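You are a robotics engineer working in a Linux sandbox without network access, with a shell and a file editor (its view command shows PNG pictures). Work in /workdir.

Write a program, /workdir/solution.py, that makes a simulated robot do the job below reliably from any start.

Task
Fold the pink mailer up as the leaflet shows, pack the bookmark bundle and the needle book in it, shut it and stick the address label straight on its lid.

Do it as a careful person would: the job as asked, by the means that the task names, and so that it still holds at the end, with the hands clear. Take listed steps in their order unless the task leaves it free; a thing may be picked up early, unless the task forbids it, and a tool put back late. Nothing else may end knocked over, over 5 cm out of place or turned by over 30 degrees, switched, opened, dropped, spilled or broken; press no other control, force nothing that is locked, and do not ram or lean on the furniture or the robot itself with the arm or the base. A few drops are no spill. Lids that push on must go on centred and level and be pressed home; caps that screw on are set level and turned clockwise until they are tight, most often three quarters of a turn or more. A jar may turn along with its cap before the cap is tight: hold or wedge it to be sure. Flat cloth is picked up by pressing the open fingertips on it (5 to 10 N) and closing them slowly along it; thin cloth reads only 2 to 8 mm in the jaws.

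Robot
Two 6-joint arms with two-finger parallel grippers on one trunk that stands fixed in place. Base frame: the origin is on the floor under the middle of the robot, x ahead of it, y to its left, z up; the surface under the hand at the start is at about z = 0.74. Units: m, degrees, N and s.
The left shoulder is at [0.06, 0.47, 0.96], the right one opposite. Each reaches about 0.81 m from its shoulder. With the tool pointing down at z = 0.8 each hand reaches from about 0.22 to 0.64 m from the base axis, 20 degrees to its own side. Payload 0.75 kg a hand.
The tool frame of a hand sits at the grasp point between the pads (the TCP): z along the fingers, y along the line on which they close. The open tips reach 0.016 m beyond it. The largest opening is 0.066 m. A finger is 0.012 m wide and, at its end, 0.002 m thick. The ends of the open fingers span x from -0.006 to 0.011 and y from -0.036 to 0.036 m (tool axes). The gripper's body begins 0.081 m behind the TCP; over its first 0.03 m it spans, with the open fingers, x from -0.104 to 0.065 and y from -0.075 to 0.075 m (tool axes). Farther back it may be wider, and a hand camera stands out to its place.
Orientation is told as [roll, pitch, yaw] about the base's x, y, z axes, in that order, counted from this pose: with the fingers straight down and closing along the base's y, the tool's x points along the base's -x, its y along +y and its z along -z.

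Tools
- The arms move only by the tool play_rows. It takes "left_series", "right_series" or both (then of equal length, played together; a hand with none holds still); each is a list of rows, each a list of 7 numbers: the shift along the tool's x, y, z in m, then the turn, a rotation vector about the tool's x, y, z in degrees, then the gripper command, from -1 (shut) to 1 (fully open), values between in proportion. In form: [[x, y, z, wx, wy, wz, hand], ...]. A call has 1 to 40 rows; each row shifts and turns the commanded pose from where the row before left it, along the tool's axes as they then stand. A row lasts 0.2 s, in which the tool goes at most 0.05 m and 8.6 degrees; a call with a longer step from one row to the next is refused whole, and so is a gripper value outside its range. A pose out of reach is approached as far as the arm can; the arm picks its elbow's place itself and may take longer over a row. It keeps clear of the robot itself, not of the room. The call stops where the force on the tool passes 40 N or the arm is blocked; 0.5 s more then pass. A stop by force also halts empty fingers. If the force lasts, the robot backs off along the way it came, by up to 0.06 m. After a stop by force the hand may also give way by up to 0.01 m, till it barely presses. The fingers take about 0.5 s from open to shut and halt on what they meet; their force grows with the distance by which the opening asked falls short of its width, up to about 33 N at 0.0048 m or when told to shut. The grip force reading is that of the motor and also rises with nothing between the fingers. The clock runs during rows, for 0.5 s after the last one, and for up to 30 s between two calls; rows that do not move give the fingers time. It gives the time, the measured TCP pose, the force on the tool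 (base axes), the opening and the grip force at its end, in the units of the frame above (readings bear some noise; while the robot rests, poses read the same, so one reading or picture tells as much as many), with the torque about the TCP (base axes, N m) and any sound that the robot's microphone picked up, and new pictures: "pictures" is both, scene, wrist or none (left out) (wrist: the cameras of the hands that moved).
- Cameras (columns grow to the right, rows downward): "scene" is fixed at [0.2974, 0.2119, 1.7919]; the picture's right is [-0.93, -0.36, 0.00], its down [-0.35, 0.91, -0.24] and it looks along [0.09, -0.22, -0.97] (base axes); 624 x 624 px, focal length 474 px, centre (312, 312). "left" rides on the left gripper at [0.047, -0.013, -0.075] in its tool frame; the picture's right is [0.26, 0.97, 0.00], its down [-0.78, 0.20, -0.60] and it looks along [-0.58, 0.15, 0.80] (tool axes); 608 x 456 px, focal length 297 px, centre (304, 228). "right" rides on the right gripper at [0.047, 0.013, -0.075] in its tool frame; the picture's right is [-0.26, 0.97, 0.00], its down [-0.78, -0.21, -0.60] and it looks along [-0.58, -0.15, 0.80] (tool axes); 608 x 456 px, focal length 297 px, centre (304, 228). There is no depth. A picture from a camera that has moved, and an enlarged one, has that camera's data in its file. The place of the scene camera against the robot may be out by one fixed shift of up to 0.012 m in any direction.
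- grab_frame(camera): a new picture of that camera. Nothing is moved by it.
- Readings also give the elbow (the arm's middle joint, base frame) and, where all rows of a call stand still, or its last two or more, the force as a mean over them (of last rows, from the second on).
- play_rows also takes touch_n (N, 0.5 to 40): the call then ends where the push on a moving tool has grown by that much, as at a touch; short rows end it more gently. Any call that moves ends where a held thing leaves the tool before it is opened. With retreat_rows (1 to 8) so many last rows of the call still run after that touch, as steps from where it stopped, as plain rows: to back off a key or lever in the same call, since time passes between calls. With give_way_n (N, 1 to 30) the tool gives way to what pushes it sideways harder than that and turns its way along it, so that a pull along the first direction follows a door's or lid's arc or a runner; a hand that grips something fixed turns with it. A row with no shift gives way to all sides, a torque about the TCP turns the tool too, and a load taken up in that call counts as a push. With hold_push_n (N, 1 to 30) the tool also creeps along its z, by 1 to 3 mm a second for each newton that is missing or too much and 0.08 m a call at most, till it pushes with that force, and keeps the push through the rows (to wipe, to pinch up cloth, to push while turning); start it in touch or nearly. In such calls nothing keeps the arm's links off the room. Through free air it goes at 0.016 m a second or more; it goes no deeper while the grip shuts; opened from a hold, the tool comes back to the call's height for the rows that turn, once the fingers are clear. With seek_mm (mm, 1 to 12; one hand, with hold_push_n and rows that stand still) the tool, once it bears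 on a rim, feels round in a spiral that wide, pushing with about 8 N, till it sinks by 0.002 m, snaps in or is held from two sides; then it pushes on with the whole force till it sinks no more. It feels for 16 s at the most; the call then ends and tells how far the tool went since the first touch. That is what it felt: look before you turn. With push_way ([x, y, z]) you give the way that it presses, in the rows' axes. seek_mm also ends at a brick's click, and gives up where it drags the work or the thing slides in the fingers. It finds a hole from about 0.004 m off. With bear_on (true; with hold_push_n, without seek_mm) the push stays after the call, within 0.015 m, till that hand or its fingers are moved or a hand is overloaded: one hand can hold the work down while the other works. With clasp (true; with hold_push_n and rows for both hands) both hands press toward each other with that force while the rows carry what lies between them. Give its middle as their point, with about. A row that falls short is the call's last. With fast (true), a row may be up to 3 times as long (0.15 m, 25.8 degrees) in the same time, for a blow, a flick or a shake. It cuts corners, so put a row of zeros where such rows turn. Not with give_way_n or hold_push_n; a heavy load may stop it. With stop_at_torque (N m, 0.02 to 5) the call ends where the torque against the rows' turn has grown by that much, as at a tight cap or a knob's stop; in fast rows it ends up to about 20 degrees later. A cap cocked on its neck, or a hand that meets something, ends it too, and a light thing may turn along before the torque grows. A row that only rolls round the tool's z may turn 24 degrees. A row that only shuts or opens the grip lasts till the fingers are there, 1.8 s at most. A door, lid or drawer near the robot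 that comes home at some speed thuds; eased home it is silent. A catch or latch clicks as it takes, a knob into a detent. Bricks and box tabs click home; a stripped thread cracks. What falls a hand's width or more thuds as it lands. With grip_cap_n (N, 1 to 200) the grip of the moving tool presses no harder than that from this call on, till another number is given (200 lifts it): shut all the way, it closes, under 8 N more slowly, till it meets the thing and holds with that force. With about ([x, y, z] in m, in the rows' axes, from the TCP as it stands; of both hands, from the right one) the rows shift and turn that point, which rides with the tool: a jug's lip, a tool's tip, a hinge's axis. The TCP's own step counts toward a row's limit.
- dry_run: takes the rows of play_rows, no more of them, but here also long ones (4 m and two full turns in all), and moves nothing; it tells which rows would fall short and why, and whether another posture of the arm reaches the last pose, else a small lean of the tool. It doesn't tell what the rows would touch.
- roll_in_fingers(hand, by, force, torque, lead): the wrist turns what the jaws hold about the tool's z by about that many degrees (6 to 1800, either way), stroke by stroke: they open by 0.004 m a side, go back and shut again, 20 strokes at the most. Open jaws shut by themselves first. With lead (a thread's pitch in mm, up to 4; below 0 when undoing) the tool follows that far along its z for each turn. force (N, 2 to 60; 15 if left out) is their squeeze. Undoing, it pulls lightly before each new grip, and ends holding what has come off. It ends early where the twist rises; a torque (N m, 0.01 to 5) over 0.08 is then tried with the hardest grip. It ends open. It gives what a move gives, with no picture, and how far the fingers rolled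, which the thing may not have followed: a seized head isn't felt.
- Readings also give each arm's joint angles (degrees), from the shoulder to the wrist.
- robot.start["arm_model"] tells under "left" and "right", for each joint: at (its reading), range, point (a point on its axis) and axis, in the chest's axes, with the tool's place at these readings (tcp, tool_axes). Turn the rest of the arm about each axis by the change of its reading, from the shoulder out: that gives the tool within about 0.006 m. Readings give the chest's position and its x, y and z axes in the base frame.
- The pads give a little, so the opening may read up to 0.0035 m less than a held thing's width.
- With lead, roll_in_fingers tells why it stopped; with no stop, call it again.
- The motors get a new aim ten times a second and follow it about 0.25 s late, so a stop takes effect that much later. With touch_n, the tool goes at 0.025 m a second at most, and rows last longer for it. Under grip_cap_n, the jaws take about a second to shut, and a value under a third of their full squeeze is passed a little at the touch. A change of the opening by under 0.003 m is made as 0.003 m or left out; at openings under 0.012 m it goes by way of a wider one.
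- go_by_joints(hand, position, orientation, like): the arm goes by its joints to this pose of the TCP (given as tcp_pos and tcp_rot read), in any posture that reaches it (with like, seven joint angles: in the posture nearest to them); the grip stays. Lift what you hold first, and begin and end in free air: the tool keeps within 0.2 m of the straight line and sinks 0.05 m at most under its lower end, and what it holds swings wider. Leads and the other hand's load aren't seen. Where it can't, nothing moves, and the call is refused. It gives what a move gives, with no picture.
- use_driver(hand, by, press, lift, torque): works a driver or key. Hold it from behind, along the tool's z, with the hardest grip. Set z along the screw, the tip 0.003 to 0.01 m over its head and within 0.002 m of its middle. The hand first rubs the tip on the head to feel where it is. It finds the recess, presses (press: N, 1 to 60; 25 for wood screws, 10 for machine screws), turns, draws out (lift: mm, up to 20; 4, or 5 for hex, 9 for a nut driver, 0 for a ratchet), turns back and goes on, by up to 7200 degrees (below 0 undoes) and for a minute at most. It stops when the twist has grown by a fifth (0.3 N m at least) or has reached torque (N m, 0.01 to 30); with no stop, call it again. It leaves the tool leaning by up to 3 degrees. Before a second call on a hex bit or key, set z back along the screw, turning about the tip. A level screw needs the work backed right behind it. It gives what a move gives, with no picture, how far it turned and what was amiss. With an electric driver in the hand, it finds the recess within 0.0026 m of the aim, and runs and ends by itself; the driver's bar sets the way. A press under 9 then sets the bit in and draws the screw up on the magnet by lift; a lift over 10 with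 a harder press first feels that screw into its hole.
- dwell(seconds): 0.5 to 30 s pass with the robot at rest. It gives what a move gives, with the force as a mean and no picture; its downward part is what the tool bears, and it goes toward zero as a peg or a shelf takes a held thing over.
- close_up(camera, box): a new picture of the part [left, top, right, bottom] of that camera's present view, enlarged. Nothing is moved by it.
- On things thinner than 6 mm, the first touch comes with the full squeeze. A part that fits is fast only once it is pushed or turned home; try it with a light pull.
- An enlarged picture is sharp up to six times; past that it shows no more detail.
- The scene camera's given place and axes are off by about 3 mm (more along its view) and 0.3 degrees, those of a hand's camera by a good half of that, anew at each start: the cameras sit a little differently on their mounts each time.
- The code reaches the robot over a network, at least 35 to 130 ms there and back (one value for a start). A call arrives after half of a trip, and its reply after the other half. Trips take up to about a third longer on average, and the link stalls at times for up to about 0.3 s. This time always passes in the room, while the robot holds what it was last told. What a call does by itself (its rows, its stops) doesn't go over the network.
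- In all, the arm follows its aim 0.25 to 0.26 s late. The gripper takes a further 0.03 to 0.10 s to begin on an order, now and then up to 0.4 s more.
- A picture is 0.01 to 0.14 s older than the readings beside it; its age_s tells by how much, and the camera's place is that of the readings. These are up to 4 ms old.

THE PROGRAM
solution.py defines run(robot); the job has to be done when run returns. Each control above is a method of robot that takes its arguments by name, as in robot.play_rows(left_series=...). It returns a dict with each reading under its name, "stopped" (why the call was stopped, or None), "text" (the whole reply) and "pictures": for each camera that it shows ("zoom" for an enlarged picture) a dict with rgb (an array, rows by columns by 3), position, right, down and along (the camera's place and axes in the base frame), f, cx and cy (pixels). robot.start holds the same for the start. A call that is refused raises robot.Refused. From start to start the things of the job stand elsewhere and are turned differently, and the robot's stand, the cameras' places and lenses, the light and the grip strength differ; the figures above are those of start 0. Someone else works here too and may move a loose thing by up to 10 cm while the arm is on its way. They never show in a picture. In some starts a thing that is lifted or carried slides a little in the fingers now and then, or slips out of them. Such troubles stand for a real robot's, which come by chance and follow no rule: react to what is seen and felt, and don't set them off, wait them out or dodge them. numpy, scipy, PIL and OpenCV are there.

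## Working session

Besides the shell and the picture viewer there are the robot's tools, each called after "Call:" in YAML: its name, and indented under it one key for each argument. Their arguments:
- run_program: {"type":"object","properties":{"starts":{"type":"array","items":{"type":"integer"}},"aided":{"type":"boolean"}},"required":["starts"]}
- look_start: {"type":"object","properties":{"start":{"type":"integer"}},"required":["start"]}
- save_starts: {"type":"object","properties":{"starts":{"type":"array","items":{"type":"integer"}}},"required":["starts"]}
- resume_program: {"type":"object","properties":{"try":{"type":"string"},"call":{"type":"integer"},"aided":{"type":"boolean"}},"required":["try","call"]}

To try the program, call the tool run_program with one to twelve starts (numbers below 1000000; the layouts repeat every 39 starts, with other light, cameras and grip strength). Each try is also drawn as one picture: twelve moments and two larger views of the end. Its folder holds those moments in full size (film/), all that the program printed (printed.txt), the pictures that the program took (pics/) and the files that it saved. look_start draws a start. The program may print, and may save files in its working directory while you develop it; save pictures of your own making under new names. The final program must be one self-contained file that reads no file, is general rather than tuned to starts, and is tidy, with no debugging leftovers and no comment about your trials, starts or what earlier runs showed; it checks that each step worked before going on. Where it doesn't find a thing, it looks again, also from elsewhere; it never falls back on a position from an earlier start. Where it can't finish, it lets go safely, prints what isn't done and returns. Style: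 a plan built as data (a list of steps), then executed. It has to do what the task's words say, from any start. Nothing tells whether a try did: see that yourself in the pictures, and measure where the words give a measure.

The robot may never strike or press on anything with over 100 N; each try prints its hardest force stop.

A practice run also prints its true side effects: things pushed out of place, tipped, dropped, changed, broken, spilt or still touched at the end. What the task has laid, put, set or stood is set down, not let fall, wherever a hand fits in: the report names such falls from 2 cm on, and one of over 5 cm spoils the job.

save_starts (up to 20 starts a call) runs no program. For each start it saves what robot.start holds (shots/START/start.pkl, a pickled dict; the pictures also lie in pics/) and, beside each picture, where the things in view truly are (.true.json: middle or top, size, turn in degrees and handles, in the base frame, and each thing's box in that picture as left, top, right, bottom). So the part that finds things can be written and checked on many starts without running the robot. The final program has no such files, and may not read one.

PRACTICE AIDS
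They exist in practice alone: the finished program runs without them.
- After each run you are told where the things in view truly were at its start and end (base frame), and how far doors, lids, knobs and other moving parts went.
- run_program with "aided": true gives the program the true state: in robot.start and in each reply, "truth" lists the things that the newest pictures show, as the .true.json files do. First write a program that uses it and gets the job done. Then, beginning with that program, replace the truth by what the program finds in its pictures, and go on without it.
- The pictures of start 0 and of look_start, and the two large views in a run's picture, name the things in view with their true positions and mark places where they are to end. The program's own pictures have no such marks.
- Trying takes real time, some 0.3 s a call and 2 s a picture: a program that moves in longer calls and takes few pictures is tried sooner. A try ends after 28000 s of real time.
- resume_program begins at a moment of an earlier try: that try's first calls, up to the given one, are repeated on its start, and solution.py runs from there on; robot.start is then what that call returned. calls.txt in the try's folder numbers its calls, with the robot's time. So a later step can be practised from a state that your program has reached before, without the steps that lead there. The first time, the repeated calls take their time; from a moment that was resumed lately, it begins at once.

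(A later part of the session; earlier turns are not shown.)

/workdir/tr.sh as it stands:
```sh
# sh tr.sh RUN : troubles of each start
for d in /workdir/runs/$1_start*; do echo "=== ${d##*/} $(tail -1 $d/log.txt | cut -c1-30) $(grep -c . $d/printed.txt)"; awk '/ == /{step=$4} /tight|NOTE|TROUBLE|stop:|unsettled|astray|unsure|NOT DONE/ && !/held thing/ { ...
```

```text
truly, at the end (base frame, m): address label middle [0.38, 0.015, 0.8], turned -78.0 degrees; label feeder middle [0.462, -0.39, 0.777], turned -106.0 degrees; white order tray middle [0.507, 0.284, 0.746], turned 84.0 degrees; pink mailer left wall top middle [0.362, 0.122, 0.8], turned to 93.2 degrees (shut 90.0, open 0.0); pink mailer left outer wall middle [0.362, 0.125, 0.771], turned to 89.5 degrees (shut 90.0, open 0.0); pink mailer left front ear middle [0.334, 0.117, 0.77], turned to 89.4 degrees (shut 90.0, open 0.0); pink mailer left inner wall middle [0.363, 0.118, 0.771], turned to 86.1 degrees (shut 90.0, open 0.0); pink mailer left lid wing middle [0.365, 0.113, 0.777], turned to 94.0 degrees (shut 90.0, open 0.0); pink mailer right wall top middle [0.393, -0.051, 0.8], turned to 93.4 degrees (shut 90.0, open 0.0); pink mailer right front ear middle [0.364, -0.056, 0.77], turned to 89.4 degrees (shut 90.0, open 0.0); pink mailer right outer wall middle [0.394, -0.054, 0.771], turned to 89.5 degrees (shut 90.0, open 0.0); pink mailer lid middle [0.378, 0.036, 0.798], turned to 91.5 degrees (shut 90.0, open 0.0); pink mailer right inner wall middle [0.392, -0.047, 0.771], turned to 85.8 degrees (shut 90.0, open 0.0); pink mailer right lid wing middle [0.392, -0.041, 0.777], turned to 94.8 degrees (shut 90.0, open 0.0); yellow t-shirt middle [0.6, -0.63, 0.78], its own corners (two of the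 hem, then the upper outer ends) [[0.587, -0.66, 0.751], [0.596, -0.602, 0.747], [0.571, -0.544, 0.746], [0.654, -0.68, 0.746]], the middle of its top edge [0.604, -0.587, 0.791], 17% lying open; pink mailer front wall middle [0.327, 0.027, 0.771], turned to 89.3 degrees (shut 90.0, open 0.0)
truly, parts that move: pink mailer right front ear turns from 90 (shut) to 0 (open) degrees: -0 at the start, -35.9 to 161.9 on the way, 89.4 at the end; pink mailer front wall turns from 90 (shut) to 0 (open) degrees: 0 at the start, 0 to 148.7 on the way, 89.3 at the end; pink mailer left lid wing turns from 90 (shut) to 0 (open) degrees: 0 at the start, -2.4 to 160.8 on the way, 94 at the end; pink mailer right outer wall turns from 90 (shut) to 0 (open) degrees: -0 at the start, -8 to 90.6 on the way, 89.5 at the end; pink mailer right wall top turns from 90 (shut) to 0 (open) degrees: -0 at the start, -0.2 to 98.3 on the way, 93.4 at the end; pink mailer left back ear turns from 90 (shut) to 0 (open) degrees: 0 at the start, -59.8 to 154.1 on the way, 89.5 at the end; pink mailer right inner wall turns from 90 (shut) to 0 (open) degrees: -0 at the start, -0 to 116.1 on the way, 85.8 at the end; pink mailer right back ear turns from 90 (shut) to 0 (open) degrees: 0 at the start, -59.8 to 161.4 on the way, 89.5 at the end
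calls 896 sim 1286 real 1099

start 60: the program ran to its end; ended at 1244 s after 863 calls; force stops 0; side effects: none; picture: runs/099_start60/film.png
truly, at the start (base frame, m): pink mailer middle [0.258, -0.022, 0.741], turned -116.0 degrees; bookmark bundle middle [0.396, 0.274, 0.753], turned 178.0 degrees; pink mailer inside top [0.261, -0.023, 0.743], turned -116.0 degrees; needle book middle [0.405, 0.379, 0.753], turned 172.0 degrees; address label middle [0.31, -0.371, 0.815], turned -88.0 degrees; white order tray middle [0.401, 0.329, 0.746], turned 176.0 degrees; pink mailer back wall middle [0.331, -0.057, 0.741], turned to -0.0 degrees (shut 90.0, open 0.0); pink mailer right back ear middle [0.281, -0.155, 0.741], turned to 0.0 degrees (shut 90.0, open 0.0); pink mailer right outer wall middle [0.205, -0.13, 0.741], turned to -0.0 degrees (shut 90.0, open 0.0); pink mailer left inner wall middle [0.339, 0.145, 0.741], turned to -0.0 degrees (shut 90.0, open 0.0); pink mailer right wall top middle [0.191, -0.16, 0.741], turned to -0.0 degrees (shut 90.0, open 0.0); pink mailer front wall middle [0.185, 0.014, 0.741], turned to 0.0 degrees (shut 90.0, open 0.0); pink mailer lid middle [0.402, -0.092, 0.741], turned to -0.0 degrees (shut 90.0, open 0.0); pink mailer right lid wing middle [0.358, -0.183, 0.741], turned to 0.0 degrees (shut 90.0, open 0.0); pink mailer right inner wall middle [0.177, -0.188, 0.741], turned to 0.0 degrees (shut 90.0, open 0.0); pink mailer left wall top middle [0.325, 0.116, 0.741], turned to -0.0 degrees (shut 90.0, open 0.0)
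truly, at the end (base frame, m): pink mailer middle [0.354, 0.059, 0.741], turned -87.0 degrees; address label middle [0.354, 0.04, 0.8], turned -85.0 degrees; label feeder middle [0.358, -0.37, 0.777], turned -88.0 degrees; white order tray middle [0.4, 0.33, 0.746], turned 175.0 degrees; pink mailer left wall top middle [0.349, 0.147, 0.8], turned to 92.7 degrees (shut 90.0, open 0.0); pink mailer left outer wall middle [0.349, 0.15, 0.771], turned to 89.5 degrees (shut 90.0, open 0.0); pink mailer left front ear middle [0.32, 0.145, 0.77], turned to 89.4 degrees (shut 90.0, open 0.0); pink mailer left inner wall middle [0.349, 0.143, 0.772], turned to 86.6 degrees (shut 90.0, open 0.0); pink mailer left lid wing middle [0.351, 0.136, 0.777], turned to 96.2 degrees (shut 90.0, open 0.0); yellow t-shirt middle [0.5, -0.63, 0.78], its own corners (two of the hem, then the upper outer ends) [[0.487, -0.66, 0.751], [0.496, -0.602, 0.747], [0.471, -0.544, 0.746], [0.554, -0.68, 0.746]], the middle of its top edge [0.504, -0.587, 0.791], 17% lying open; pink mailer lid middle [0.355, 0.059, 0.798], turned to 91.5 degrees (shut 90.0, open 0.0); pink mailer front wall middle [0.303, 0.056, 0.771], turned to 89.3 degrees (shut 90.0, open 0.0); pink mailer tuck flap middle [0.306, 0.056, 0.77], turned to 88.1 degrees (shut 90.0, open 0.0); pink mailer back wall middle [0.405, 0.062, 0.771], turned to 91.2 degrees (shut 90.0, open 0.0); pink mailer right wall top middle [0.36, -0.029, 0.8], turned to 92.6 degrees (shut 90.0, open 0.0); pink mailer right front ear middle [0.33, -0.03, 0.77], turned to 89.4 degrees (shut 90.0, open 0.0)
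truly, parts that move: pink mailer back wall turns from 90 (shut) to 0 (open) degrees: -0 at the start, -0.1 to 154.4 on the way, 91.2 at the end; pink mailer right back ear turns from 90 (shut) to 0 (open) degrees: 0 at the start, -57.1 to 162.4 on the way, 89.5 at the end; pink mailer right outer wall turns from 90 (shut) to 0 (open) degrees: -0 at the start, -7.3 to 90.6 on the way, 89.5 at the end; pink mailer left inner wall turns from 90 (shut) to 0 (open) degrees: -0 at the start, -0 to 118 on the way, 86.6 at the end; pink mailer right wall top turns from 90 (shut) to 0 (open) degrees: -0 at the start, -0.3 to 98.5 on the way, 92.6 at the end; pink mailer front wall turns from 90 (shut) to 0 (open) degrees: 0 at the start, 0 to 147.2 on the way, 89.3 at the end; pink mailer lid turns from 90 (shut) to 0 (open) degrees: -0 at the start, -59.9 to 91.5 on the way, 91.5 at the end; pink mailer right lid wing turns from 90 (shut) to 0 (open) degrees: 0 at the start, 0 to 163.2 on the way, 95.6 at the end
calls 863 sim 1244 real 1086

start 61: the program ran to its end; ended at 1276 s after 884 calls; force stops 0; side effects: none; picture: runs/099_start61/film.png
truly, at the start (base frame, m): pink mailer middle [0.256, 0.065, 0.741], turned -74.0 degrees; bookmark bundle middle [0.362, 0.523, 0.753], turned -13.0 degrees; pink mailer inside top [0.26, 0.066, 0.743], turned -74.0 degrees; needle book middle [0.334, 0.422, 0.753], turned -19.0 degrees; address label middle [0.336, -0.269, 0.815], turned -75.0 degrees; pink mailer back wall middle [0.334, 0.087, 0.741], turned to -0.0 degrees (shut 90.0, open 0.0); pink mailer right outer wall middle [0.289, -0.051, 0.741], turned to -0.0 degrees (shut 90.0, open 0.0); pink mailer right back ear middle [0.363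, -0.019, 0.741], turned to 0.0 degrees (shut 90.0, open 0.0); pink mailer front wall middle [0.179, 0.043, 0.741], turned to 0.0 degrees (shut 90.0, open 0.0); pink mailer right wall top middle [0.298, -0.083, 0.741], turned to -0.0 degrees (shut 90.0, open 0.0); pink mailer right front ear middle [0.21, -0.063, 0.741], turned to -0.0 degrees (shut 90.0, open 0.0); pink mailer lid middle [0.411, 0.109, 0.741], turned to -0.0 degrees (shut 90.0, open 0.0); pink mailer right inner wall middle [0.307, -0.113, 0.741], turned to -0.0 degrees (shut 90.0, open 0.0); pink mailer right lid wing middle [0.439, 0.012, 0.741], turned to 0.0 degrees (shut 90.0, open 0.0); pink mailer left back ear middle [0.303, 0.192, 0.741], turned to 0.0 degrees (shut 90.0, open 0.0); pink mailer left outer wall middle [0.223, 0.181, 0.741], turned to -0.0 degrees (shut 90.0, open 0.0)
truly, at the end (base frame, m): pink mailer middle [0.373, 0.046, 0.741], turned -80.0 degrees; address label middle [0.376, 0.025, 0.8], turned -79.0 degrees; white order tray middle [0.347, 0.47, 0.746], turned -15.0 degrees; label feeder middle [0.377, -0.259, 0.777], turned -75.0 degrees; yellow t-shirt middle [0.5, -0.529, 0.78], its own corners (two of the hem, then the upper outer ends) [[0.487, -0.56, 0.751], [0.497, -0.502, 0.747], [0.471, -0.444, 0.746], [0.554, -0.58, 0.746]], the middle of its top edge [0.504, -0.487, 0.791], 17% lying open; pink mailer left wall top middle [0.358, 0.133, 0.8], turned to 93.5 degrees (shut 90.0, open 0.0); pink mailer left outer wall middle [0.357, 0.136, 0.771], turned to 89.5 degrees (shut 90.0, open 0.0); pink mailer left front ear middle [0.329, 0.128, 0.77], turned to 89.4 degrees (shut 90.0, open 0.0); pink mailer left inner wall middle [0.358, 0.129, 0.771], turned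 to 85.7 degrees (shut 90.0, open 0.0); pink mailer left lid wing middle [0.361, 0.123, 0.777], turned to 96.0 degrees (shut 90.0, open 0.0); cream sewing basket middle [0.602, -0.522, 0.767], turned -90.0 degrees; pink mailer lid middle [0.373, 0.047, 0.798], turned to 91.5 degrees (shut 90.0, open 0.0); pink mailer right wall top middle [0.388, -0.04, 0.8], turned to 91.1 degrees (shut 90.0, open 0.0); pink mailer right front ear middle [0.359, -0.045, 0.77], turned to 89.4 degrees (shut 90.0, open 0.0); pink mailer right outer wall middle [0.388, -0.043, 0.771], turned to 89.5 degrees (shut 90.0, open 0.0); pink mailer front wall middle [0.322, 0.038, 0.771], turned to 89.3 degrees (shut 90.0, open 0.0)
truly, parts that move: pink mailer back wall turns from 90 (shut) to 0 (open) degrees: -0 at the start, -0.2 to 155 on the way, 91.1 at the end; pink mailer right outer wall turns from 90 (shut) to 0 (open) degrees: -0 at the start, -8.6 to 90.6 on the way, 89.5 at the end; pink mailer right back ear turns from 90 (shut) to 0 (open) degrees: 0 at the start, -59 to 162.7 on the way, 89.4 at the end; pink mailer front wall turns from 90 (shut) to 0 (open) degrees: 0 at the start, 0 to 147 on the way, 89.3 at the end; pink mailer right wall top turns from 90 (shut) to 0 (open) degrees: -0 at the start, -1.4 to 98.4 on the way, 91.1 at the end; pink mailer right front ear turns from 90 (shut) to 0 (open) degrees: -0 at the start, -28.1 to 161.1 on the way, 89.4 at the end; pink mailer lid turns from 90 (shut) to 0 (open) degrees: -0 at the start, -59.4 to 91.5 on the way, 91.5 at the end; pink mailer right inner wall turns from 90 (shut) to 0 (open) degrees: -0 at the start, -0 to 117.7 on the way, 88.2 at the end
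calls 884 sim 1276 real 1119

start 70: the program ran to its end; ended at 1175 s after 831 calls; force stops 0; side effects: none; picture: runs/099_start70/film.png
truly, at the start (base frame, m): pink mailer middle [0.379, 0.009, 0.741], turned -90.0 degrees; bookmark bundle middle [0.585, 0.526, 0.753], turned -32.0 degrees; pink mailer inside top [0.383, 0.01, 0.743], turned -90.0 degrees; needle book middle [0.526, 0.438, 0.753], turned -38.0 degrees; address label middle [0.383, -0.269, 0.815], turned -84.0 degrees; pink mailer left inner wall middle [0.378, 0.195, 0.741], turned to -0.0 degrees (shut 90.0, open 0.0); pink mailer left wall top middle [0.378, 0.163, 0.741], turned to -0.0 degrees (shut 90.0, open 0.0); pink mailer left outer wall middle [0.378, 0.13, 0.741], turned to -0.0 degrees (shut 90.0, open 0.0); pink mailer left front ear middle [0.299, 0.119, 0.741], turned to -0.0 degrees (shut 90.0, open 0.0); pink mailer left back ear middle [0.458, 0.12, 0.741], turned to 0.0 degrees (shut 90.0, open 0.0); pink mailer right front ear middle [0.3, -0.101, 0.741], turned to -0.0 degrees (shut 90.0, open 0.0); pink mailer front wall middle [0.298, 0.009, 0.741], turned to 0.0 degrees (shut 90.0, open 0.0); pink mailer right outer wall middle [0.38, -0.111, 0.741], turned to -0.0 degrees (shut 90.0, open 0.0); pink mailer left lid wing middle [0.539, 0.112, 0.741], turned to 0.0 degrees (shut 90.0, open 0.0); pink mailer right wall top middle [0.38, -0.144, 0.741], turned to -0.0 degrees (shut 90.0, open 0.0); pink mailer right inner wall middle [0.381, -0.176, 0.741], turned to -0.0 degrees (shut 90.0, open 0.0)
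truly, at the end (base frame, m): pink mailer middle [0.361, 0.0, 0.741], turned -78.0 degrees; address label middle [0.364, -0.017, 0.8], turned -79.0 degrees; label feeder middle [0.429, -0.265, 0.777], turned -84.0 degrees; white order tray middle [0.554, 0.48, 0.746], turned -34.0 degrees; pink mailer left wall top middle [0.342, 0.086, 0.8], turned to 92.5 degrees (shut 90.0, open 0.0); pink mailer right wall top middle [0.379, -0.085, 0.8], turned to 93.0 degrees (shut 90.0, open 0.0); pink mailer right front ear middle [0.35, -0.091, 0.77], turned to 89.4 degrees (shut 90.0, open 0.0); pink mailer left outer wall middle [0.341, 0.089, 0.771], turned to 89.5 degrees (shut 90.0, open 0.0); pink mailer right outer wall middle [0.38, -0.089, 0.771], turned to 89.5 degrees (shut 90.0, open 0.0); yellow t-shirt middle [0.6, -0.53, 0.78], its own corners (two of the hem, then the upper outer ends) [[0.587, -0.56, 0.751], [0.596, -0.502, 0.747], [0.571, -0.444, 0.746], [0.654, -0.58, 0.746]], the middle of its top edge [0.604, -0.487, 0.791], 17% lying open; pink mailer left inner wall middle [0.343, 0.082, 0.772], turned to 86.8 degrees (shut 90.0, open 0.0); pink mailer right inner wall middle [0.378, -0.082, 0.771], turned to 86.3 degrees (shut 90.0, open 0.0); pink mailer right lid wing middle [0.378, -0.075, 0.777], turned to 94.6 degrees (shut 90.0, open 0.0); pink mailer front wall middle [0.31, -0.01, 0.771], turned to 89.3 degrees (shut 90.0, open 0.0); pink mailer tuck flap middle [0.313, -0.01, 0.77], turned to 88.1 degrees (shut 90.0, open 0.0); pink mailer lid middle [0.361, 0.001, 0.798], turned to 91.5 degrees (shut 90.0, open 0.0)
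truly, parts that move: pink mailer left inner wall turns from 90 (shut) to 0 (open) degrees: -0 at the start, -0 to 115.9 on the way, 86.8 at the end; pink mailer left wall top turns from 90 (shut) to 0 (open) degrees: -0 at the start, -0.7 to 97.9 on the way, 92.5 at the end; pink mailer left outer wall turns from 90 (shut) to 0 (open) degrees: -0 at the start, -2.6 to 90.7 on the way, 89.5 at the end; pink mailer left front ear turns from 90 (shut) to 0 (open) degrees: -0 at the start, -34 to 164.8 on the way, 89.4 at the end; pink mailer left back ear turns from 90 (shut) to 0 (open) degrees: 0 at the start, -57 to 163 on the way, 89.5 at the end; pink mailer right front ear turns from 90 (shut) to 0 (open) degrees: -0 at the start, -32.8 to 163 on the way, 89.4 at the end; pink mailer front wall turns from 90 (shut) to 0 (open) degrees: 0 at the start, 0 to 148 on the way, 89.3 at the end; pink mailer right outer wall turns from 90 (shut) to 0 (open) degrees: -0 at the start, -6.9 to 90.5 on the way, 89.5 at the end
calls 831 sim 1175 real 1027

start 72: the program ran to its end; ended at 1243 s after 882 calls; force stops 0; side effects: none; picture: runs/099_start72/film.png
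truly, at the start (base frame, m): pink mailer middle [0.24, 0.045, 0.741], turned -88.0 degrees; bookmark bundle middle [0.403, 0.38, 0.753], turned -101.0 degrees; pink mailer inside top [0.244, 0.045, 0.743], turned -88.0 degrees; needle book middle [0.301, 0.404, 0.753], turned -107.0 degrees; address label middle [0.315, -0.334, 0.815], turned -58.0 degrees; pink mailer right back ear middle [0.324, -0.062, 0.741], turned to 0.0 degrees (shut 90.0, open 0.0); pink mailer back wall middle [0.322, 0.048, 0.741], turned to -0.0 degrees (shut 90.0, open 0.0); pink mailer right outer wall middle [0.244, -0.075, 0.741], turned to -0.0 degrees (shut 90.0, open 0.0); pink mailer right wall top middle [0.245, -0.108, 0.741], turned to -0.0 degrees (shut 90.0, open 0.0); pink mailer right lid wing middle [0.404, -0.051, 0.741], turned to 0.0 degrees (shut 90.0, open 0.0); pink mailer lid middle [0.401, 0.05, 0.741], turned to -0.0 degrees (shut 90.0, open 0.0); pink mailer right front ear middle [0.165, -0.068, 0.741], turned to -0.0 degrees (shut 90.0, open 0.0); pink mailer front wall middle [0.16, 0.042, 0.741], turned to 0.0 degrees (shut 90.0, open 0.0); pink mailer right inner wall middle [0.247, -0.14, 0.741], turned to -0.0 degrees (shut 90.0, open 0.0); white order tray middle [0.35, 0.393, 0.746], turned -103.0 degrees; pink mailer left back ear middle [0.316, 0.157, 0.741], turned to 0.0 degrees (shut 90.0, open 0.0)
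truly, at the end (base frame, m): pink mailer middle [0.356, 0.035, 0.741], turned -79.0 degrees; address label middle [0.364, 0.016, 0.8], turned -79.0 degrees; label feeder middle [0.354, -0.31, 0.777], turned -59.0 degrees; white order tray middle [0.35, 0.393, 0.746], turned -103.0 degrees; yellow t-shirt middle [0.5, -0.579, 0.78], its own corners (two of the hem, then the upper outer ends) [[0.487, -0.61, 0.751], [0.497, -0.552, 0.747], [0.471, -0.494, 0.746], [0.554, -0.63, 0.746]], the middle of its top edge [0.504, -0.537, 0.791], 17% lying open; pink mailer left wall top middle [0.34, 0.121, 0.8], turned to 93.1 degrees (shut 90.0, open 0.0); pink mailer left outer wall middle [0.339, 0.124, 0.771], turned to 89.5 degrees (shut 90.0, open 0.0); pink mailer left front ear middle [0.311, 0.115, 0.77], turned to 89.4 degrees (shut 90.0, open 0.0); pink mailer left inner wall middle [0.341, 0.117, 0.771], turned to 86.2 degrees (shut 90.0, open 0.0); pink mailer left lid wing middle [0.343, 0.111, 0.777], turned to 94.2 degrees (shut 90.0, open 0.0); pink mailer right wall top middle [0.372, -0.052, 0.8], turned to 92.1 degrees (shut 90.0, open 0.0); pink mailer right front ear middle [0.344, -0.057, 0.77], turned to 89.4 degrees (shut 90.0, open 0.0); pink mailer right outer wall middle [0.373, -0.055, 0.771], turned to 89.5 degrees (shut 90.0, open 0.0); cream sewing basket middle [0.602, -0.572, 0.767], turned -90.0 degrees; pink mailer right inner wall middle [0.372, -0.048, 0.772], turned to 87.2 degrees (shut 90.0, open 0.0); pink mailer right lid wing middle [0.372, -0.042, 0.777], turned to 92.2 degrees (shut 90.0, open 0.0)
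truly, parts that move: pink mailer right back ear turns from 90 (shut) to 0 (open) degrees: 0 at the start, -58.4 to 162.3 on the way, 89.5 at the end; pink mailer back wall turns from 90 (shut) to 0 (open) degrees: -0 at the start, -0.1 to 154.8 on the way, 91.2 at the end; pink mailer right outer wall turns from 90 (shut) to 0 (open) degrees: -0 at the start, -6.5 to 90.5 on the way, 89.5 at the end; pink mailer right wall top turns from 90 (shut) to 0 (open) degrees: -0 at the start, -0.3 to 98.4 on the way, 92.1 at the end; pink mailer right lid wing turns from 90 (shut) to 0 (open) degrees: 0 at the start, -0.1 to 161.9 on the way, 92.2 at the end; pink mailer lid turns from 90 (shut) to 0 (open) degrees: -0 at the start, -59 to 91.5 on the way, 91.5 at the end; pink mailer right front ear turns from 90 (shut) to 0 (open) degrees: -0 at the start, -29.6 to 160.2 on the way, 89.4 at the end; pink mailer front wall turns from 90 (shut) to 0 (open) degrees: 0 at the start, 0 to 147.3 on the way, 89.3 at the end
calls 882 sim 1243 real 1104

start 79: the program ran to its end; ended at 1379 s after 951 calls; force stops 0; side effects: none; picture: runs/099_start79/film.png
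truly, at the start (base frame, m): pink mailer middle [0.324, 0.001, 0.741], turned -99.0 degrees; bookmark bundle middle [0.444, 0.355, 0.753], turned 40.0 degrees; pink mailer inside top [0.328, 0.001, 0.743], turned -99.0 degrees; needle book middle [0.508, 0.272, 0.753], turned 34.0 degrees; address label middle [0.363, -0.39, 0.815], turned -95.0 degrees; pink mailer left inner wall middle [0.352, 0.185, 0.741], turned to -0.0 degrees (shut 90.0, open 0.0); pink mailer left wall top middle [0.347, 0.153, 0.741], turned to -0.0 degrees (shut 90.0, open 0.0); pink mailer left outer wall middle [0.342, 0.121, 0.741], turned to -0.0 degrees (shut 90.0, open 0.0); pink mailer left back ear middle [0.419, 0.098, 0.741], turned to 0.0 degrees (shut 90.0, open 0.0); pink mailer left front ear middle [0.262, 0.122, 0.741], turned to -0.0 degrees (shut 90.0, open 0.0); white order tray middle [0.478, 0.312, 0.746], turned 38.0 degrees; pink mailer right outer wall middle [0.306, -0.118, 0.741], turned to -0.0 degrees (shut 90.0, open 0.0); pink mailer right back ear middle [0.386, -0.119, 0.741], turned to 0.0 degrees (shut 90.0, open 0.0); pink mailer left lid wing middle [0.498, 0.077, 0.741], turned to 0.0 degrees (shut 90.0, open 0.0); pink mailer back wall middle [0.404, -0.011, 0.741], turned to -0.0 degrees (shut 90.0, open 0.0); pink mailer right wall top middle [0.301, -0.15, 0.741], turned to -0.0 degrees (shut 90.0, open 0.0)
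truly, at the end (base frame, m): pink mailer middle [0.309, 0.008, 0.741], turned -74.0 degrees; address label middle [0.318, -0.008, 0.802], turned -72.0 degrees; label feeder middle [0.41, -0.395, 0.777], turned -95.0 degrees; white order tray middle [0.478, 0.312, 0.746], turned 38.0 degrees; pink mailer right lid wing middle [0.337, -0.086, 0.812], turned to -31.5 degrees (shut 90.0, open 0.0); pink mailer left wall top middle [0.284, 0.092, 0.8], turned to 93.3 degrees (shut 90.0, open 0.0); pink mailer left outer wall middle [0.283, 0.095, 0.771], turned to 89.5 degrees (shut 90.0, open 0.0); pink mailer right wall top middle [0.334, -0.076, 0.8], turned to 94.8 degrees (shut 90.0, open 0.0); pink mailer left inner wall middle [0.285, 0.088, 0.771], turned to 86.0 degrees (shut 90.0, open 0.0); pink mailer right front ear middle [0.305, -0.084, 0.77], turned to 89.4 degrees (shut 90.0, open 0.0); pink mailer left lid wing middle [0.287, 0.084, 0.779], turned to 91.4 degrees (shut 90.0, open 0.0); pink mailer right outer wall middle [0.334, -0.079, 0.771], turned to 89.6 degrees (shut 90.0, open 0.0); pink mailer left front ear middle [0.256, 0.084, 0.77], turned to 89.4 degrees (shut 90.0, open 0.0); pink mailer right inner wall middle [0.332, -0.073, 0.771], turned to 84.5 degrees (shut 90.0, open 0.0); yellow t-shirt middle [0.55, -0.63, 0.78], its own corners (two of the hem, then the upper outer ends) [[0.537, -0.66, 0.751], [0.546, -0.602, 0.747], [0.521, -0.544, 0.746], [0.604, -0.68, 0.746]], the middle of its top edge [0.554, -0.587, 0.791], 17% lying open; pink mailer lid middle [0.309, 0.008, 0.8], turned to 89.1 degrees (shut 90.0, open 0.0)
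truly, parts that move: pink mailer left inner wall turns from 90 (shut) to 0 (open) degrees: -0 at the start, -0 to 111 on the way, 86 at the end; pink mailer left wall top turns from 90 (shut) to 0 (open) degrees: -0 at the start, -0.7 to 98.4 on the way, 93.3 at the end; pink mailer left outer wall turns from 90 (shut) to 0 (open) degrees: -0 at the start, -6.4 to 90.6 on the way, 89.5 at the end; pink mailer left back ear turns from 90 (shut) to 0 (open) degrees: 0 at the start, -61.1 to 161.1 on the way, 89.5 at the end; pink mailer left front ear turns from 90 (shut) to 0 (open) degrees: -0 at the start, -29.1 to 164.3 on the way, 89.4 at the end; pink mailer right outer wall turns from 90 (shut) to 0 (open) degrees: -0 at the start, -7.6 to 90.6 on the way, 89.6 at the end; pink mailer right back ear turns from 90 (shut) to 0 (open) degrees: 0 at the start, -61.1 to 163.8 on the way, 89.5 at the end; pink mailer left lid wing turns from 90 (shut) to 0 (open) degrees: 0 at the start, -1.7 to 158.5 on the way, 91.4 at the end
Trouble: the right hand cannot reach [452. -40. 875.].
calls 951 sim 1379 real 1184

start 102: the program ran to its end; ended at 1282 s after 882 calls; force stops 0; side effects: none; picture: runs/099_start102/film.png
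truly, at the start (base frame, m): pink mailer middle [0.38, 0.101, 0.741], turned -79.0 degrees; bookmark bundle middle [0.538, 0.422, 0.753], turned -84.0 degrees; pink mailer inside top [0.384, 0.102, 0.743], turned -79.0 degrees; needle book middle [0.433, 0.414, 0.753], turned -90.0 degrees; address label middle [0.429, -0.276, 0.815], turned -107.0 degrees; white order tray middle [0.483, 0.418, 0.746], turned -86.0 degrees; pink mailer right front ear middle [0.322, -0.022, 0.741], turned to -0.0 degrees (shut 90.0, open 0.0); pink mailer front wall middle [0.301, 0.086, 0.741], turned to 0.0 degrees (shut 90.0, open 0.0); pink mailer right outer wall middle [0.402, -0.017, 0.741], turned to -0.0 degrees (shut 90.0, open 0.0); pink mailer right wall top middle [0.409, -0.05, 0.741], turned to -0.0 degrees (shut 90.0, open 0.0); pink mailer left inner wall middle [0.345, 0.283, 0.741], turned to -0.0 degrees (shut 90.0, open 0.0); pink mailer right inner wall middle [0.414, -0.081, 0.741], turned to -0.0 degrees (shut 90.0, open 0.0); pink mailer left back ear middle [0.437, 0.224, 0.741], turned to 0.0 degrees (shut 90.0, open 0.0); pink mailer left wall top middle [0.351, 0.252, 0.741], turned to -0.0 degrees (shut 90.0, open 0.0); pink mailer left lid wing middle [0.519, 0.23, 0.741], turned to 0.0 degrees (shut 90.0, open 0.0); pink mailer left front ear middle [0.281, 0.194, 0.741], turned to -0.0 degrees (shut 90.0, open 0.0)
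truly, at the end (base frame, m): pink mailer middle [0.363, 0.011, 0.741], turned -80.0 degrees; address label middle [0.365, -0.006, 0.8], turned -82.0 degrees; white order tray middle [0.483, 0.418, 0.746], turned -86.0 degrees; label feeder middle [0.474, -0.29, 0.777], turned -106.0 degrees; pink mailer left wall top middle [0.348, 0.097, 0.8], turned to 93.3 degrees (shut 90.0, open 0.0); pink mailer left outer wall middle [0.347, 0.1, 0.771], turned to 89.5 degrees (shut 90.0, open 0.0); pink mailer left inner wall middle [0.348, 0.093, 0.771], turned to 86.0 degrees (shut 90.0, open 0.0); yellow t-shirt middle [0.6, -0.529, 0.78], its own corners (two of the hem, then the upper outer ends) [[0.587, -0.56, 0.751], [0.597, -0.502, 0.747], [0.571, -0.444, 0.746], [0.654, -0.58, 0.746]], the middle of its top edge [0.604, -0.487, 0.791], 17% lying open; pink mailer right wall top middle [0.378, -0.076, 0.8], turned to 93.6 degrees (shut 90.0, open 0.0); pink mailer right front ear middle [0.349, -0.081, 0.77], turned to 89.5 degrees (shut 90.0, open 0.0); pink mailer right outer wall middle [0.378, -0.079, 0.771], turned to 89.5 degrees (shut 90.0, open 0.0); pink mailer right inner wall middle [0.377, -0.072, 0.771], turned to 85.7 degrees (shut 90.0, open 0.0); pink mailer right lid wing middle [0.378, -0.067, 0.777], turned to 92.3 degrees (shut 90.0, open 0.0); pink mailer lid middle [0.363, 0.011, 0.798], turned to 91.5 degrees (shut 90.0, open 0.0); pink mailer back wall middle [0.413, 0.019, 0.771], turned to 91.2 degrees (shut 90.0, open 0.0); pink mailer tuck flap middle [0.315, 0.002, 0.77], turned to 88.1 degrees (shut 90.0, open 0.0)
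truly, parts that move: pink mailer right front ear turns from 90 (shut) to 0 (open) degrees: -0 at the start, -33.4 to 161.9 on the way, 89.5 at the end; pink mailer front wall turns from 90 (shut) to 0 (open) degrees: 0 at the start, 0 to 148.1 on the way, 89.3 at the end; pink mailer right outer wall turns from 90 (shut) to 0 (open) degrees: -0 at the start, -8.3 to 90.6 on the way, 89.5 at the end; pink mailer right wall top turns from 90 (shut) to 0 (open) degrees: -0 at the start, -0.2 to 98.4 on the way, 93.6 at the end; pink mailer left inner wall turns from 90 (shut) to 0 (open) degrees: -0 at the start, -0 to 110.8 on the way, 86 at the end; pink mailer right inner wall turns from 90 (shut) to 0 (open) degrees: -0 at the start, -0 to 113.9 on the way, 85.7 at the end; pink mailer left back ear turns from 90 (shut) to 0 (open) degrees: 0 at the start, -58.9 to 162 on the way, 89.5 at the end; pink mailer left wall top turns from 90 (shut) to 0 (open) degrees: -0 at the start, -0.8 to 98.1 on the way, 93.3 at the end
Trouble: the right side has sprung back.
calls 882 sim 1282 real 1127
```

```bash
cd /workdir; sh tr.sh 099; awk '/ == 13 /{p=1} / == 20 /{p=0} p' runs/099_start79/log.txt | cut -c1-190
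```

```text
=== 099_start102 882 1282 == end 2
  step12 529 774 TROUBLE the right side has sprung back
  step12 534 782 NOT DONE roll the right side in and lock it
=== 099_start39 891 1256 == end 1
=== 099_start44 864 1282 == end 1
  step19 781 1135 unsure 549 1
=== 099_start47 867 1219 == end 1
=== 099_start51 873 1244 == end 1
  step2 105 131 tight way right -2
  step19 787 1087 unsure 467 6
=== 099_start53 886 1232 == end 1
  step19 807 1097 unsure 671 5
=== 099_start55 896 1286 == end 1
  step19 813 1144 unsure 668 8
=== 099_start60 863 1244 == end 1
=== 099_start61 884 1276 == end 1
  step5 297 448 tight way right -2
  step19 803 1130 unsure 562 1
=== 099_start70 831 1175 == end 1
  step11 456 651 tight way right -2
=== 099_start72 882 1243 == end 1
=== 099_start79 951 1379 == end 2
  step5 307 454 tight place 8
  step7 377 563 tight place 8
  step7 406 618 NOT DONE raise the left side
  step14 640 949 TROUBLE the right hand cannot reach [452. -40. 875.]
  step19 794 1150 NOT DONE shut the lid
  step19 804 1159 NOTE 3 left hand out of reach, approached as far as the arm can: row 1 (row 1: the arm would meet the robot's body; 
  step19 813 1169 NOT DONE shut the lid
  step19 821 1178 unsettled left 7 1.0
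  step19 825 1180 NOTE 5 left hand out of reach, approached as far as the arm can: row 5 (row 5: the arm would meet the robot's body; 
  step19 835 1192 NOT DONE shut the lid
  step19 841 1198 NOTE 2 left hand out of reach, approached as far as the arm can: row 1 (row 1: the arm would meet the robot's body; 
  step19 846 1202 unsettled left 8 1.6
  step19 849 1202 unsure 509 69
  step19 856 1215 NOTE 5 left hand out of reach, approached as far as the arm can: row 5 (row 5: the arm would meet the robot's body; 
  step19 866 1226 unsure 620 114
  step22 914 1312 NOTE 6 right hand out of reach, approached as far as the arm can: row 2 (row 2: the arm would meet the robot's body;
599 893 == 13 bend the tuck flap
602 893 look (-0.6,1.4,0.3) err(2.5,12.9,0.6) 551/50 lid=-23/999(e-29,s2) tuck=-5/999(e-3,s2)
605 893 look (-0.1,-0.0,0.0) err(2.4,12.9,0.6) 556/49
607 901 by joints [ 0.2  0.3  0.5 -1.3  0.5  0.9]
614 908 look (1.6,-8.7,-0.4) err(4.2,4.2,0.2) 727/8 lid=-29/-29(e-23,s1) tuck=0/0(e-6,s1)
616 912 pinch tuck 1.7
621 932 turned
626 938 look (-0.6,0.7,0.5) err(3.5,4.9,0.7) 942/9 lid=-29/-30(e-29,s1) tuck=70/70(e66,s1)
626 938 == 14 fold the right wing in
629 938 look (-0.1,0.0,-0.0) err(3.4,4.9,0.7) 947/8 lid=-29/-30(e-29,s1) RW=13/12(e14,s15)
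632 938 look (-0.1,-0.0,0.0) err(3.3,4.9,0.7) 942/6
634 944 by joints [ 0.   0.3  0.9  0.5 -0.1 -0.3]
640 949 look (2.2,-1.0,-1.0) err(5.5,3.9,-0.3) 850/2 lid=-30/-30(e-29,s1) RW=165/12(e13,s1)
640 949 TROUBLE the right hand cannot reach [452. -40. 875.]
644 953 look (-2.4,1.3,1.3) err(4.1,5.2,1.0) 1180/7 lid=-29/-30(e-30,s1) RW=165/12(e165,s1)
644 953 == 15 fold the left wing in
647 953 look (-0.2,-0.1,-0.0) err(3.8,5.1,0.9) 1171/8 lid=-29/-30(e-29,s1) LW=0/1(e0,s1) RW=165/12(e165,s1)
650 953 look (0.0,-0.1,0.0) err(3.9,5.0,0.9) 1172/7 RW=165/12(e165,s2)
658 967 look (-0.2,0.0,0.0) err(3.6,5.0,1.0) 938/9 RW=165/12(e165,s5)
660 971 pinch side wall 8.4
664 972 look (-0.7,-2.4,1.5) err(3.1,4.5,0.5) 819/33 RW=165/12(e165,s5)
670 978 look (0.7,-0.2,-0.3) err(3.8,4.4,0.2) 975/30 lid=-30/-30(e-30,s1) LW=-0/1(e-1,s1) RW=165/12(e165,s5)
672 982 pinch L wing 2.0
677 996 turned
684 1008 look (0.8,1.4,-0.8) err(3.5,4.8,0.4) 950/35 lid=-32/999(e-30,s1) RW=165/12(e165,s5)
693 1024 squeezed
697 1028 look (0.3,-0.1,0.1) err(3.8,4.8,0.5) 1078/45 lid=-35/999(e-32,s1) LW=92/92(e96,s1) RW=165/12(e165,s5)
697 1028 == 16 set the mailer out for packing
700 1028 look (0.1,-0.0,0.0) err(3.9,4.8,0.6) 1103/41 RW=165/12(e165,s5)
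700 1028 place 20 [385.  20.] -80
702 1033 dragged right lag[1 2 1] F[ 0 -2  6]
706 1034 look (-1.6,-4.5,1.0) err(4.9,3.4,1.0) 1086/16 RW=165/12(e165,s5)
712 1045 look (0.5,0.4,-0.3) err(4.4,4.0,0.7) 927/15 lid=-35/999(e-34,s3)
712 1045 == 17 pack the bookmark bundle
715 1045 look (0.0,-0.0,-0.0) err(4.4,4.0,0.7) 927/14 lid=-35/999(e-35,s3)
717 1045 thing bookmark bundle err(2.8,-4.7,0.3) z753 0
717 1045 find bookmark bundle 0.69
721 1056 thing bookmark bundle err(0.5,-4.4,0.3) z753 0
721 1056 again bookmark bundle 0.82 2 0
724 1060 pinch bookmark bundle 44.9
727 1062 look (0.0,-0.0,0.0) err(4.4,4.0,0.7) 934/12 lid=-35/-35(e-35,s3)
730 1066 look (0.0,0.0,0.0) err(4.4,4.1,0.7) 938/11
731 1066 thing bookmark bundle err(-5.9,-0.4,0.4) z829 7
731 1066 in hand 0.74 0.5
736 1076 thing bookmark bundle err(-5.1,0.2,-179.5) z751 0
736 1076 packed 0.86 [66. 27.]
736 1076 == 18 pack the needle book
740 1083 look (-0.2,0.1,0.0) err(4.3,4.2,0.7) 914/12 lid=-35/999(e-35,s3)
742 1083 thing needle book err(-0.5,-4.0,0.5) z753 0
742 1083 find needle book 0.84
745 1090 thing needle book err(0.3,-4.7,0.1) z753 0
745 1090 again needle book 1.0 1 0
748 1095 pinch needle book 51.0
751 1097 look (-0.0,0.0,0.0) err(4.3,4.2,0.7) 923/12 lid=-35/-34(e-35,s3)
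754 1100 look (0.1,0.0,0.0) err(4.4,4.2,0.8) 925/14
755 1100 thing needle book err(-6.6,0.3,1.0) z830 7
755 1100 in hand 1.0 0.0
760 1110 thing needle book err(-4.5,-0.1,-179.7) z767 0
760 1110 packed 0.75 [39. 30.]
760 1110 == 19 shut the lid
763 1110 look (0.2,-0.5,-0.1) err(4.6,3.7,0.7) 941/17 lid=-35/-34(e-35,s2) tuck=70/999(e69,s1) RW=10/999(e165,s1)
768 1121 look (-0.2,0.2,0.0) err(4.4,3.9,0.7) 1122/14 lid=-34/-34(e-35,s2) tuck=69/70(e70,s1)
772 1128 lid (0, 90) lag[3 1 2] F[ 7  6 -2]
775 1132 lid (35, 95) lag[2 4 3] F[12  7  0]
778 1132 look (-0.4,-1.3,0.3) err(4.2,3.6,1.0) 508/18 tuck=110/98(e95,s2)
781 1138 lid (57, 113) lag[3 0 0] F[-1 -1  6]
784 1138 look (-1.6,-4.8,0.3) err(4.8,4.5,0.4) 714/6
786 1141 lid (69, 112) lag[ 3 -1  2] F[-1  0  8]
787 1142 home 74 lag[ 3 -4 -1] F[-3  3 10]
788 1145 home 80 lag[ 4 -6 -1] F[ 2  2 12]
789 1146 home 86 lag[ 6 -5  1] F[ 3  5 12]
790 1148 home 91 lag[ 7 -5 -1] F[-2  1 12]
794 1150 look (-4.9,-17.0,2.8) err(5.1,2.6,1.1) 752/9 lid=70/72(e91,s1) tuck=104/102(e89,s0)
794 1150 NOT DONE shut the lid
797 1150 look (-0.3,0.2,-0.1) err(4.9,2.8,1.1) 746/12 lid=71/72(e70,s1) tuck=104/102(e104,s1)
802 1155 look (-0.5,-0.2,-0.1) err(4.3,2.5,0.9) 765/18 lid=76/81(e71,s1) tuck=104/97(e104,s1)
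804 1159 NOTE 3 left hand out of reach, approached as far as the arm can: row 1 (row 1: the arm would meet the robot's body; short by 0.012 m and 2.0 degrees)
805 1160 NOTE 2 left hand out of reach, approached as far as the arm can: row 2 (row 2: the arm would meet the robot's body; short by 0.009 m and 2.0 degrees)
806 1162 home 74 lag[3 7 1] F[6 0 4]
807 1164 home 80 lag[11  4  3] F[1 0 3]
808 1165 home 86 lag[12  5  3] F[6 2 7]
809 1166 home 91 lag[ 9  4 -2] F[-5 -2 11]
813 1169 look (2.2,-3.0,0.1) err(4.1,2.2,1.1) 499/34 lid=82/89(e91,s1) RW=-11/-30(e-12,s1)
813 1169 NOT DONE shut the lid
816 1169 look (-0.8,0.6,-0.1) err(3.3,2.8,0.9) 534/36 lid=84/89(e82,s1) tuck=100/91(e92,s1) RW=-11/-30(e-11,s1)
821 1178 unsettled left 7 1.0
824 1178 look (5.4,0.5,0.2) err(4.3,2.3,1.1) 509/59 lid=76/92(e84,s2) tuck=104/88(e100,s1) RW=-10/-57(e-11,s1)
825 1180 NOTE 5 left hand out of reach, approached as far as the arm can: row 5 (row 5: the arm would meet the robot's body; short by 0.006 m and 0.0 degrees)
826 1182 NOTE 3 left hand out of reach, approached as far as the arm can: row 1 (row 1: the arm would meet the robot's body; short by 0.02 m and 2.0 degrees)
827 1182 NOTE 2 left hand out of reach, approached as far as the arm can: row 2 (row 2: the arm would meet the robot's body; short by 0.009 m and 2.0 degrees)
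828 1184 home 74 lag[5 5 1] F[ 3  0 10]
829 1186 home 80 lag[11 -3  3] F[1 3 9]
830 1188 home 86 lag[14 -5  4] F[ 6  5 13]
831 1189 home 91 lag[14 -5 -2] F[-6  0 16]
835 1192 look (-3.6,-18.2,1.8) err(5.7,3.3,0.9) 554/59 lid=79/89(e91,s2) RW=-11/-31(e-10,s1)
835 1192 NOT DONE shut the lid
838 1192 look (-0.9,-0.4,-0.0) err(4.8,2.9,0.9) 613/56 lid=84/89(e79,s1) tuck=98/91(e94,s1) RW=-11/-31(e-11,s1)
841 1198 NOTE 2 left hand out of reach, approached as far as the arm can: row 1 (row 1: the arm would meet the robot's body; short by 0.01 m and 1.0 degrees)
843 1200 NOTE 2 left hand out of reach, approached as far as the arm can: row 1 (row 1: the arm would meet the robot's body; short by 0.005 m and 1.0 degrees)
845 1201 NOTE 2 left hand out of reach, approached as far as the arm can: row 1 (row 1: the arm would meet the robot's body; short by 0.006 m and 1.0 degrees)
846 1202 unsettled left 8 1.6
849 1202 look (11.6,0.7,0.2) err(7.9,2.9,1.1) 509/69 lid=69/92(e84,s2) tuck=105/88(e98,s1) RW=-10/-57(e-11,s1)
849 1202 unsure 509 69
849 1202 peer right 24
855 1213 look (-1.4,0.1,0.2)  849/73 lid=73/999(e84,s2) tuck=104/999(e98,s1)
856 1215 NOTE 5 left hand out of reach, approached as far as the arm can: row 5 (row 5: the arm would meet the robot's body; short by 0.006 m and 0.0 degrees)
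857 1216 NOTE 3 left hand out of reach, approached as far as the arm can: row 1 (row 1: the arm would meet the robot's body; short by 0.014 m and 3.0 degrees)
858 1217 NOTE 2 left hand out of reach, approached as far as the arm can: row 2 (row 2: the arm would meet the robot's body; short by 0.013 m and 3.0 degrees)
859 1218 home 74 lag[ 8 -2  1] F[7 2 2]
860 1220 home 80 lag[12 -1  1] F[7 2 3]
861 1222 home 86 lag[15  3  1] F[-3  0  4]
862 1223 home 91 lag[12  2 -5] F[ 0  1 11]
866 1226 look (1.5,-28.6,1.1) err(7.4,3.6,0.4) 620/114 lid=84/89(e91,s2) RW=-12/-33(e-10,s1)
866 1226 unsure 620 114
866 1226 peer right 24
870 1238 look (-3.2,-0.4,0.0)  972/122 lid=89/999(e91,s1)
```

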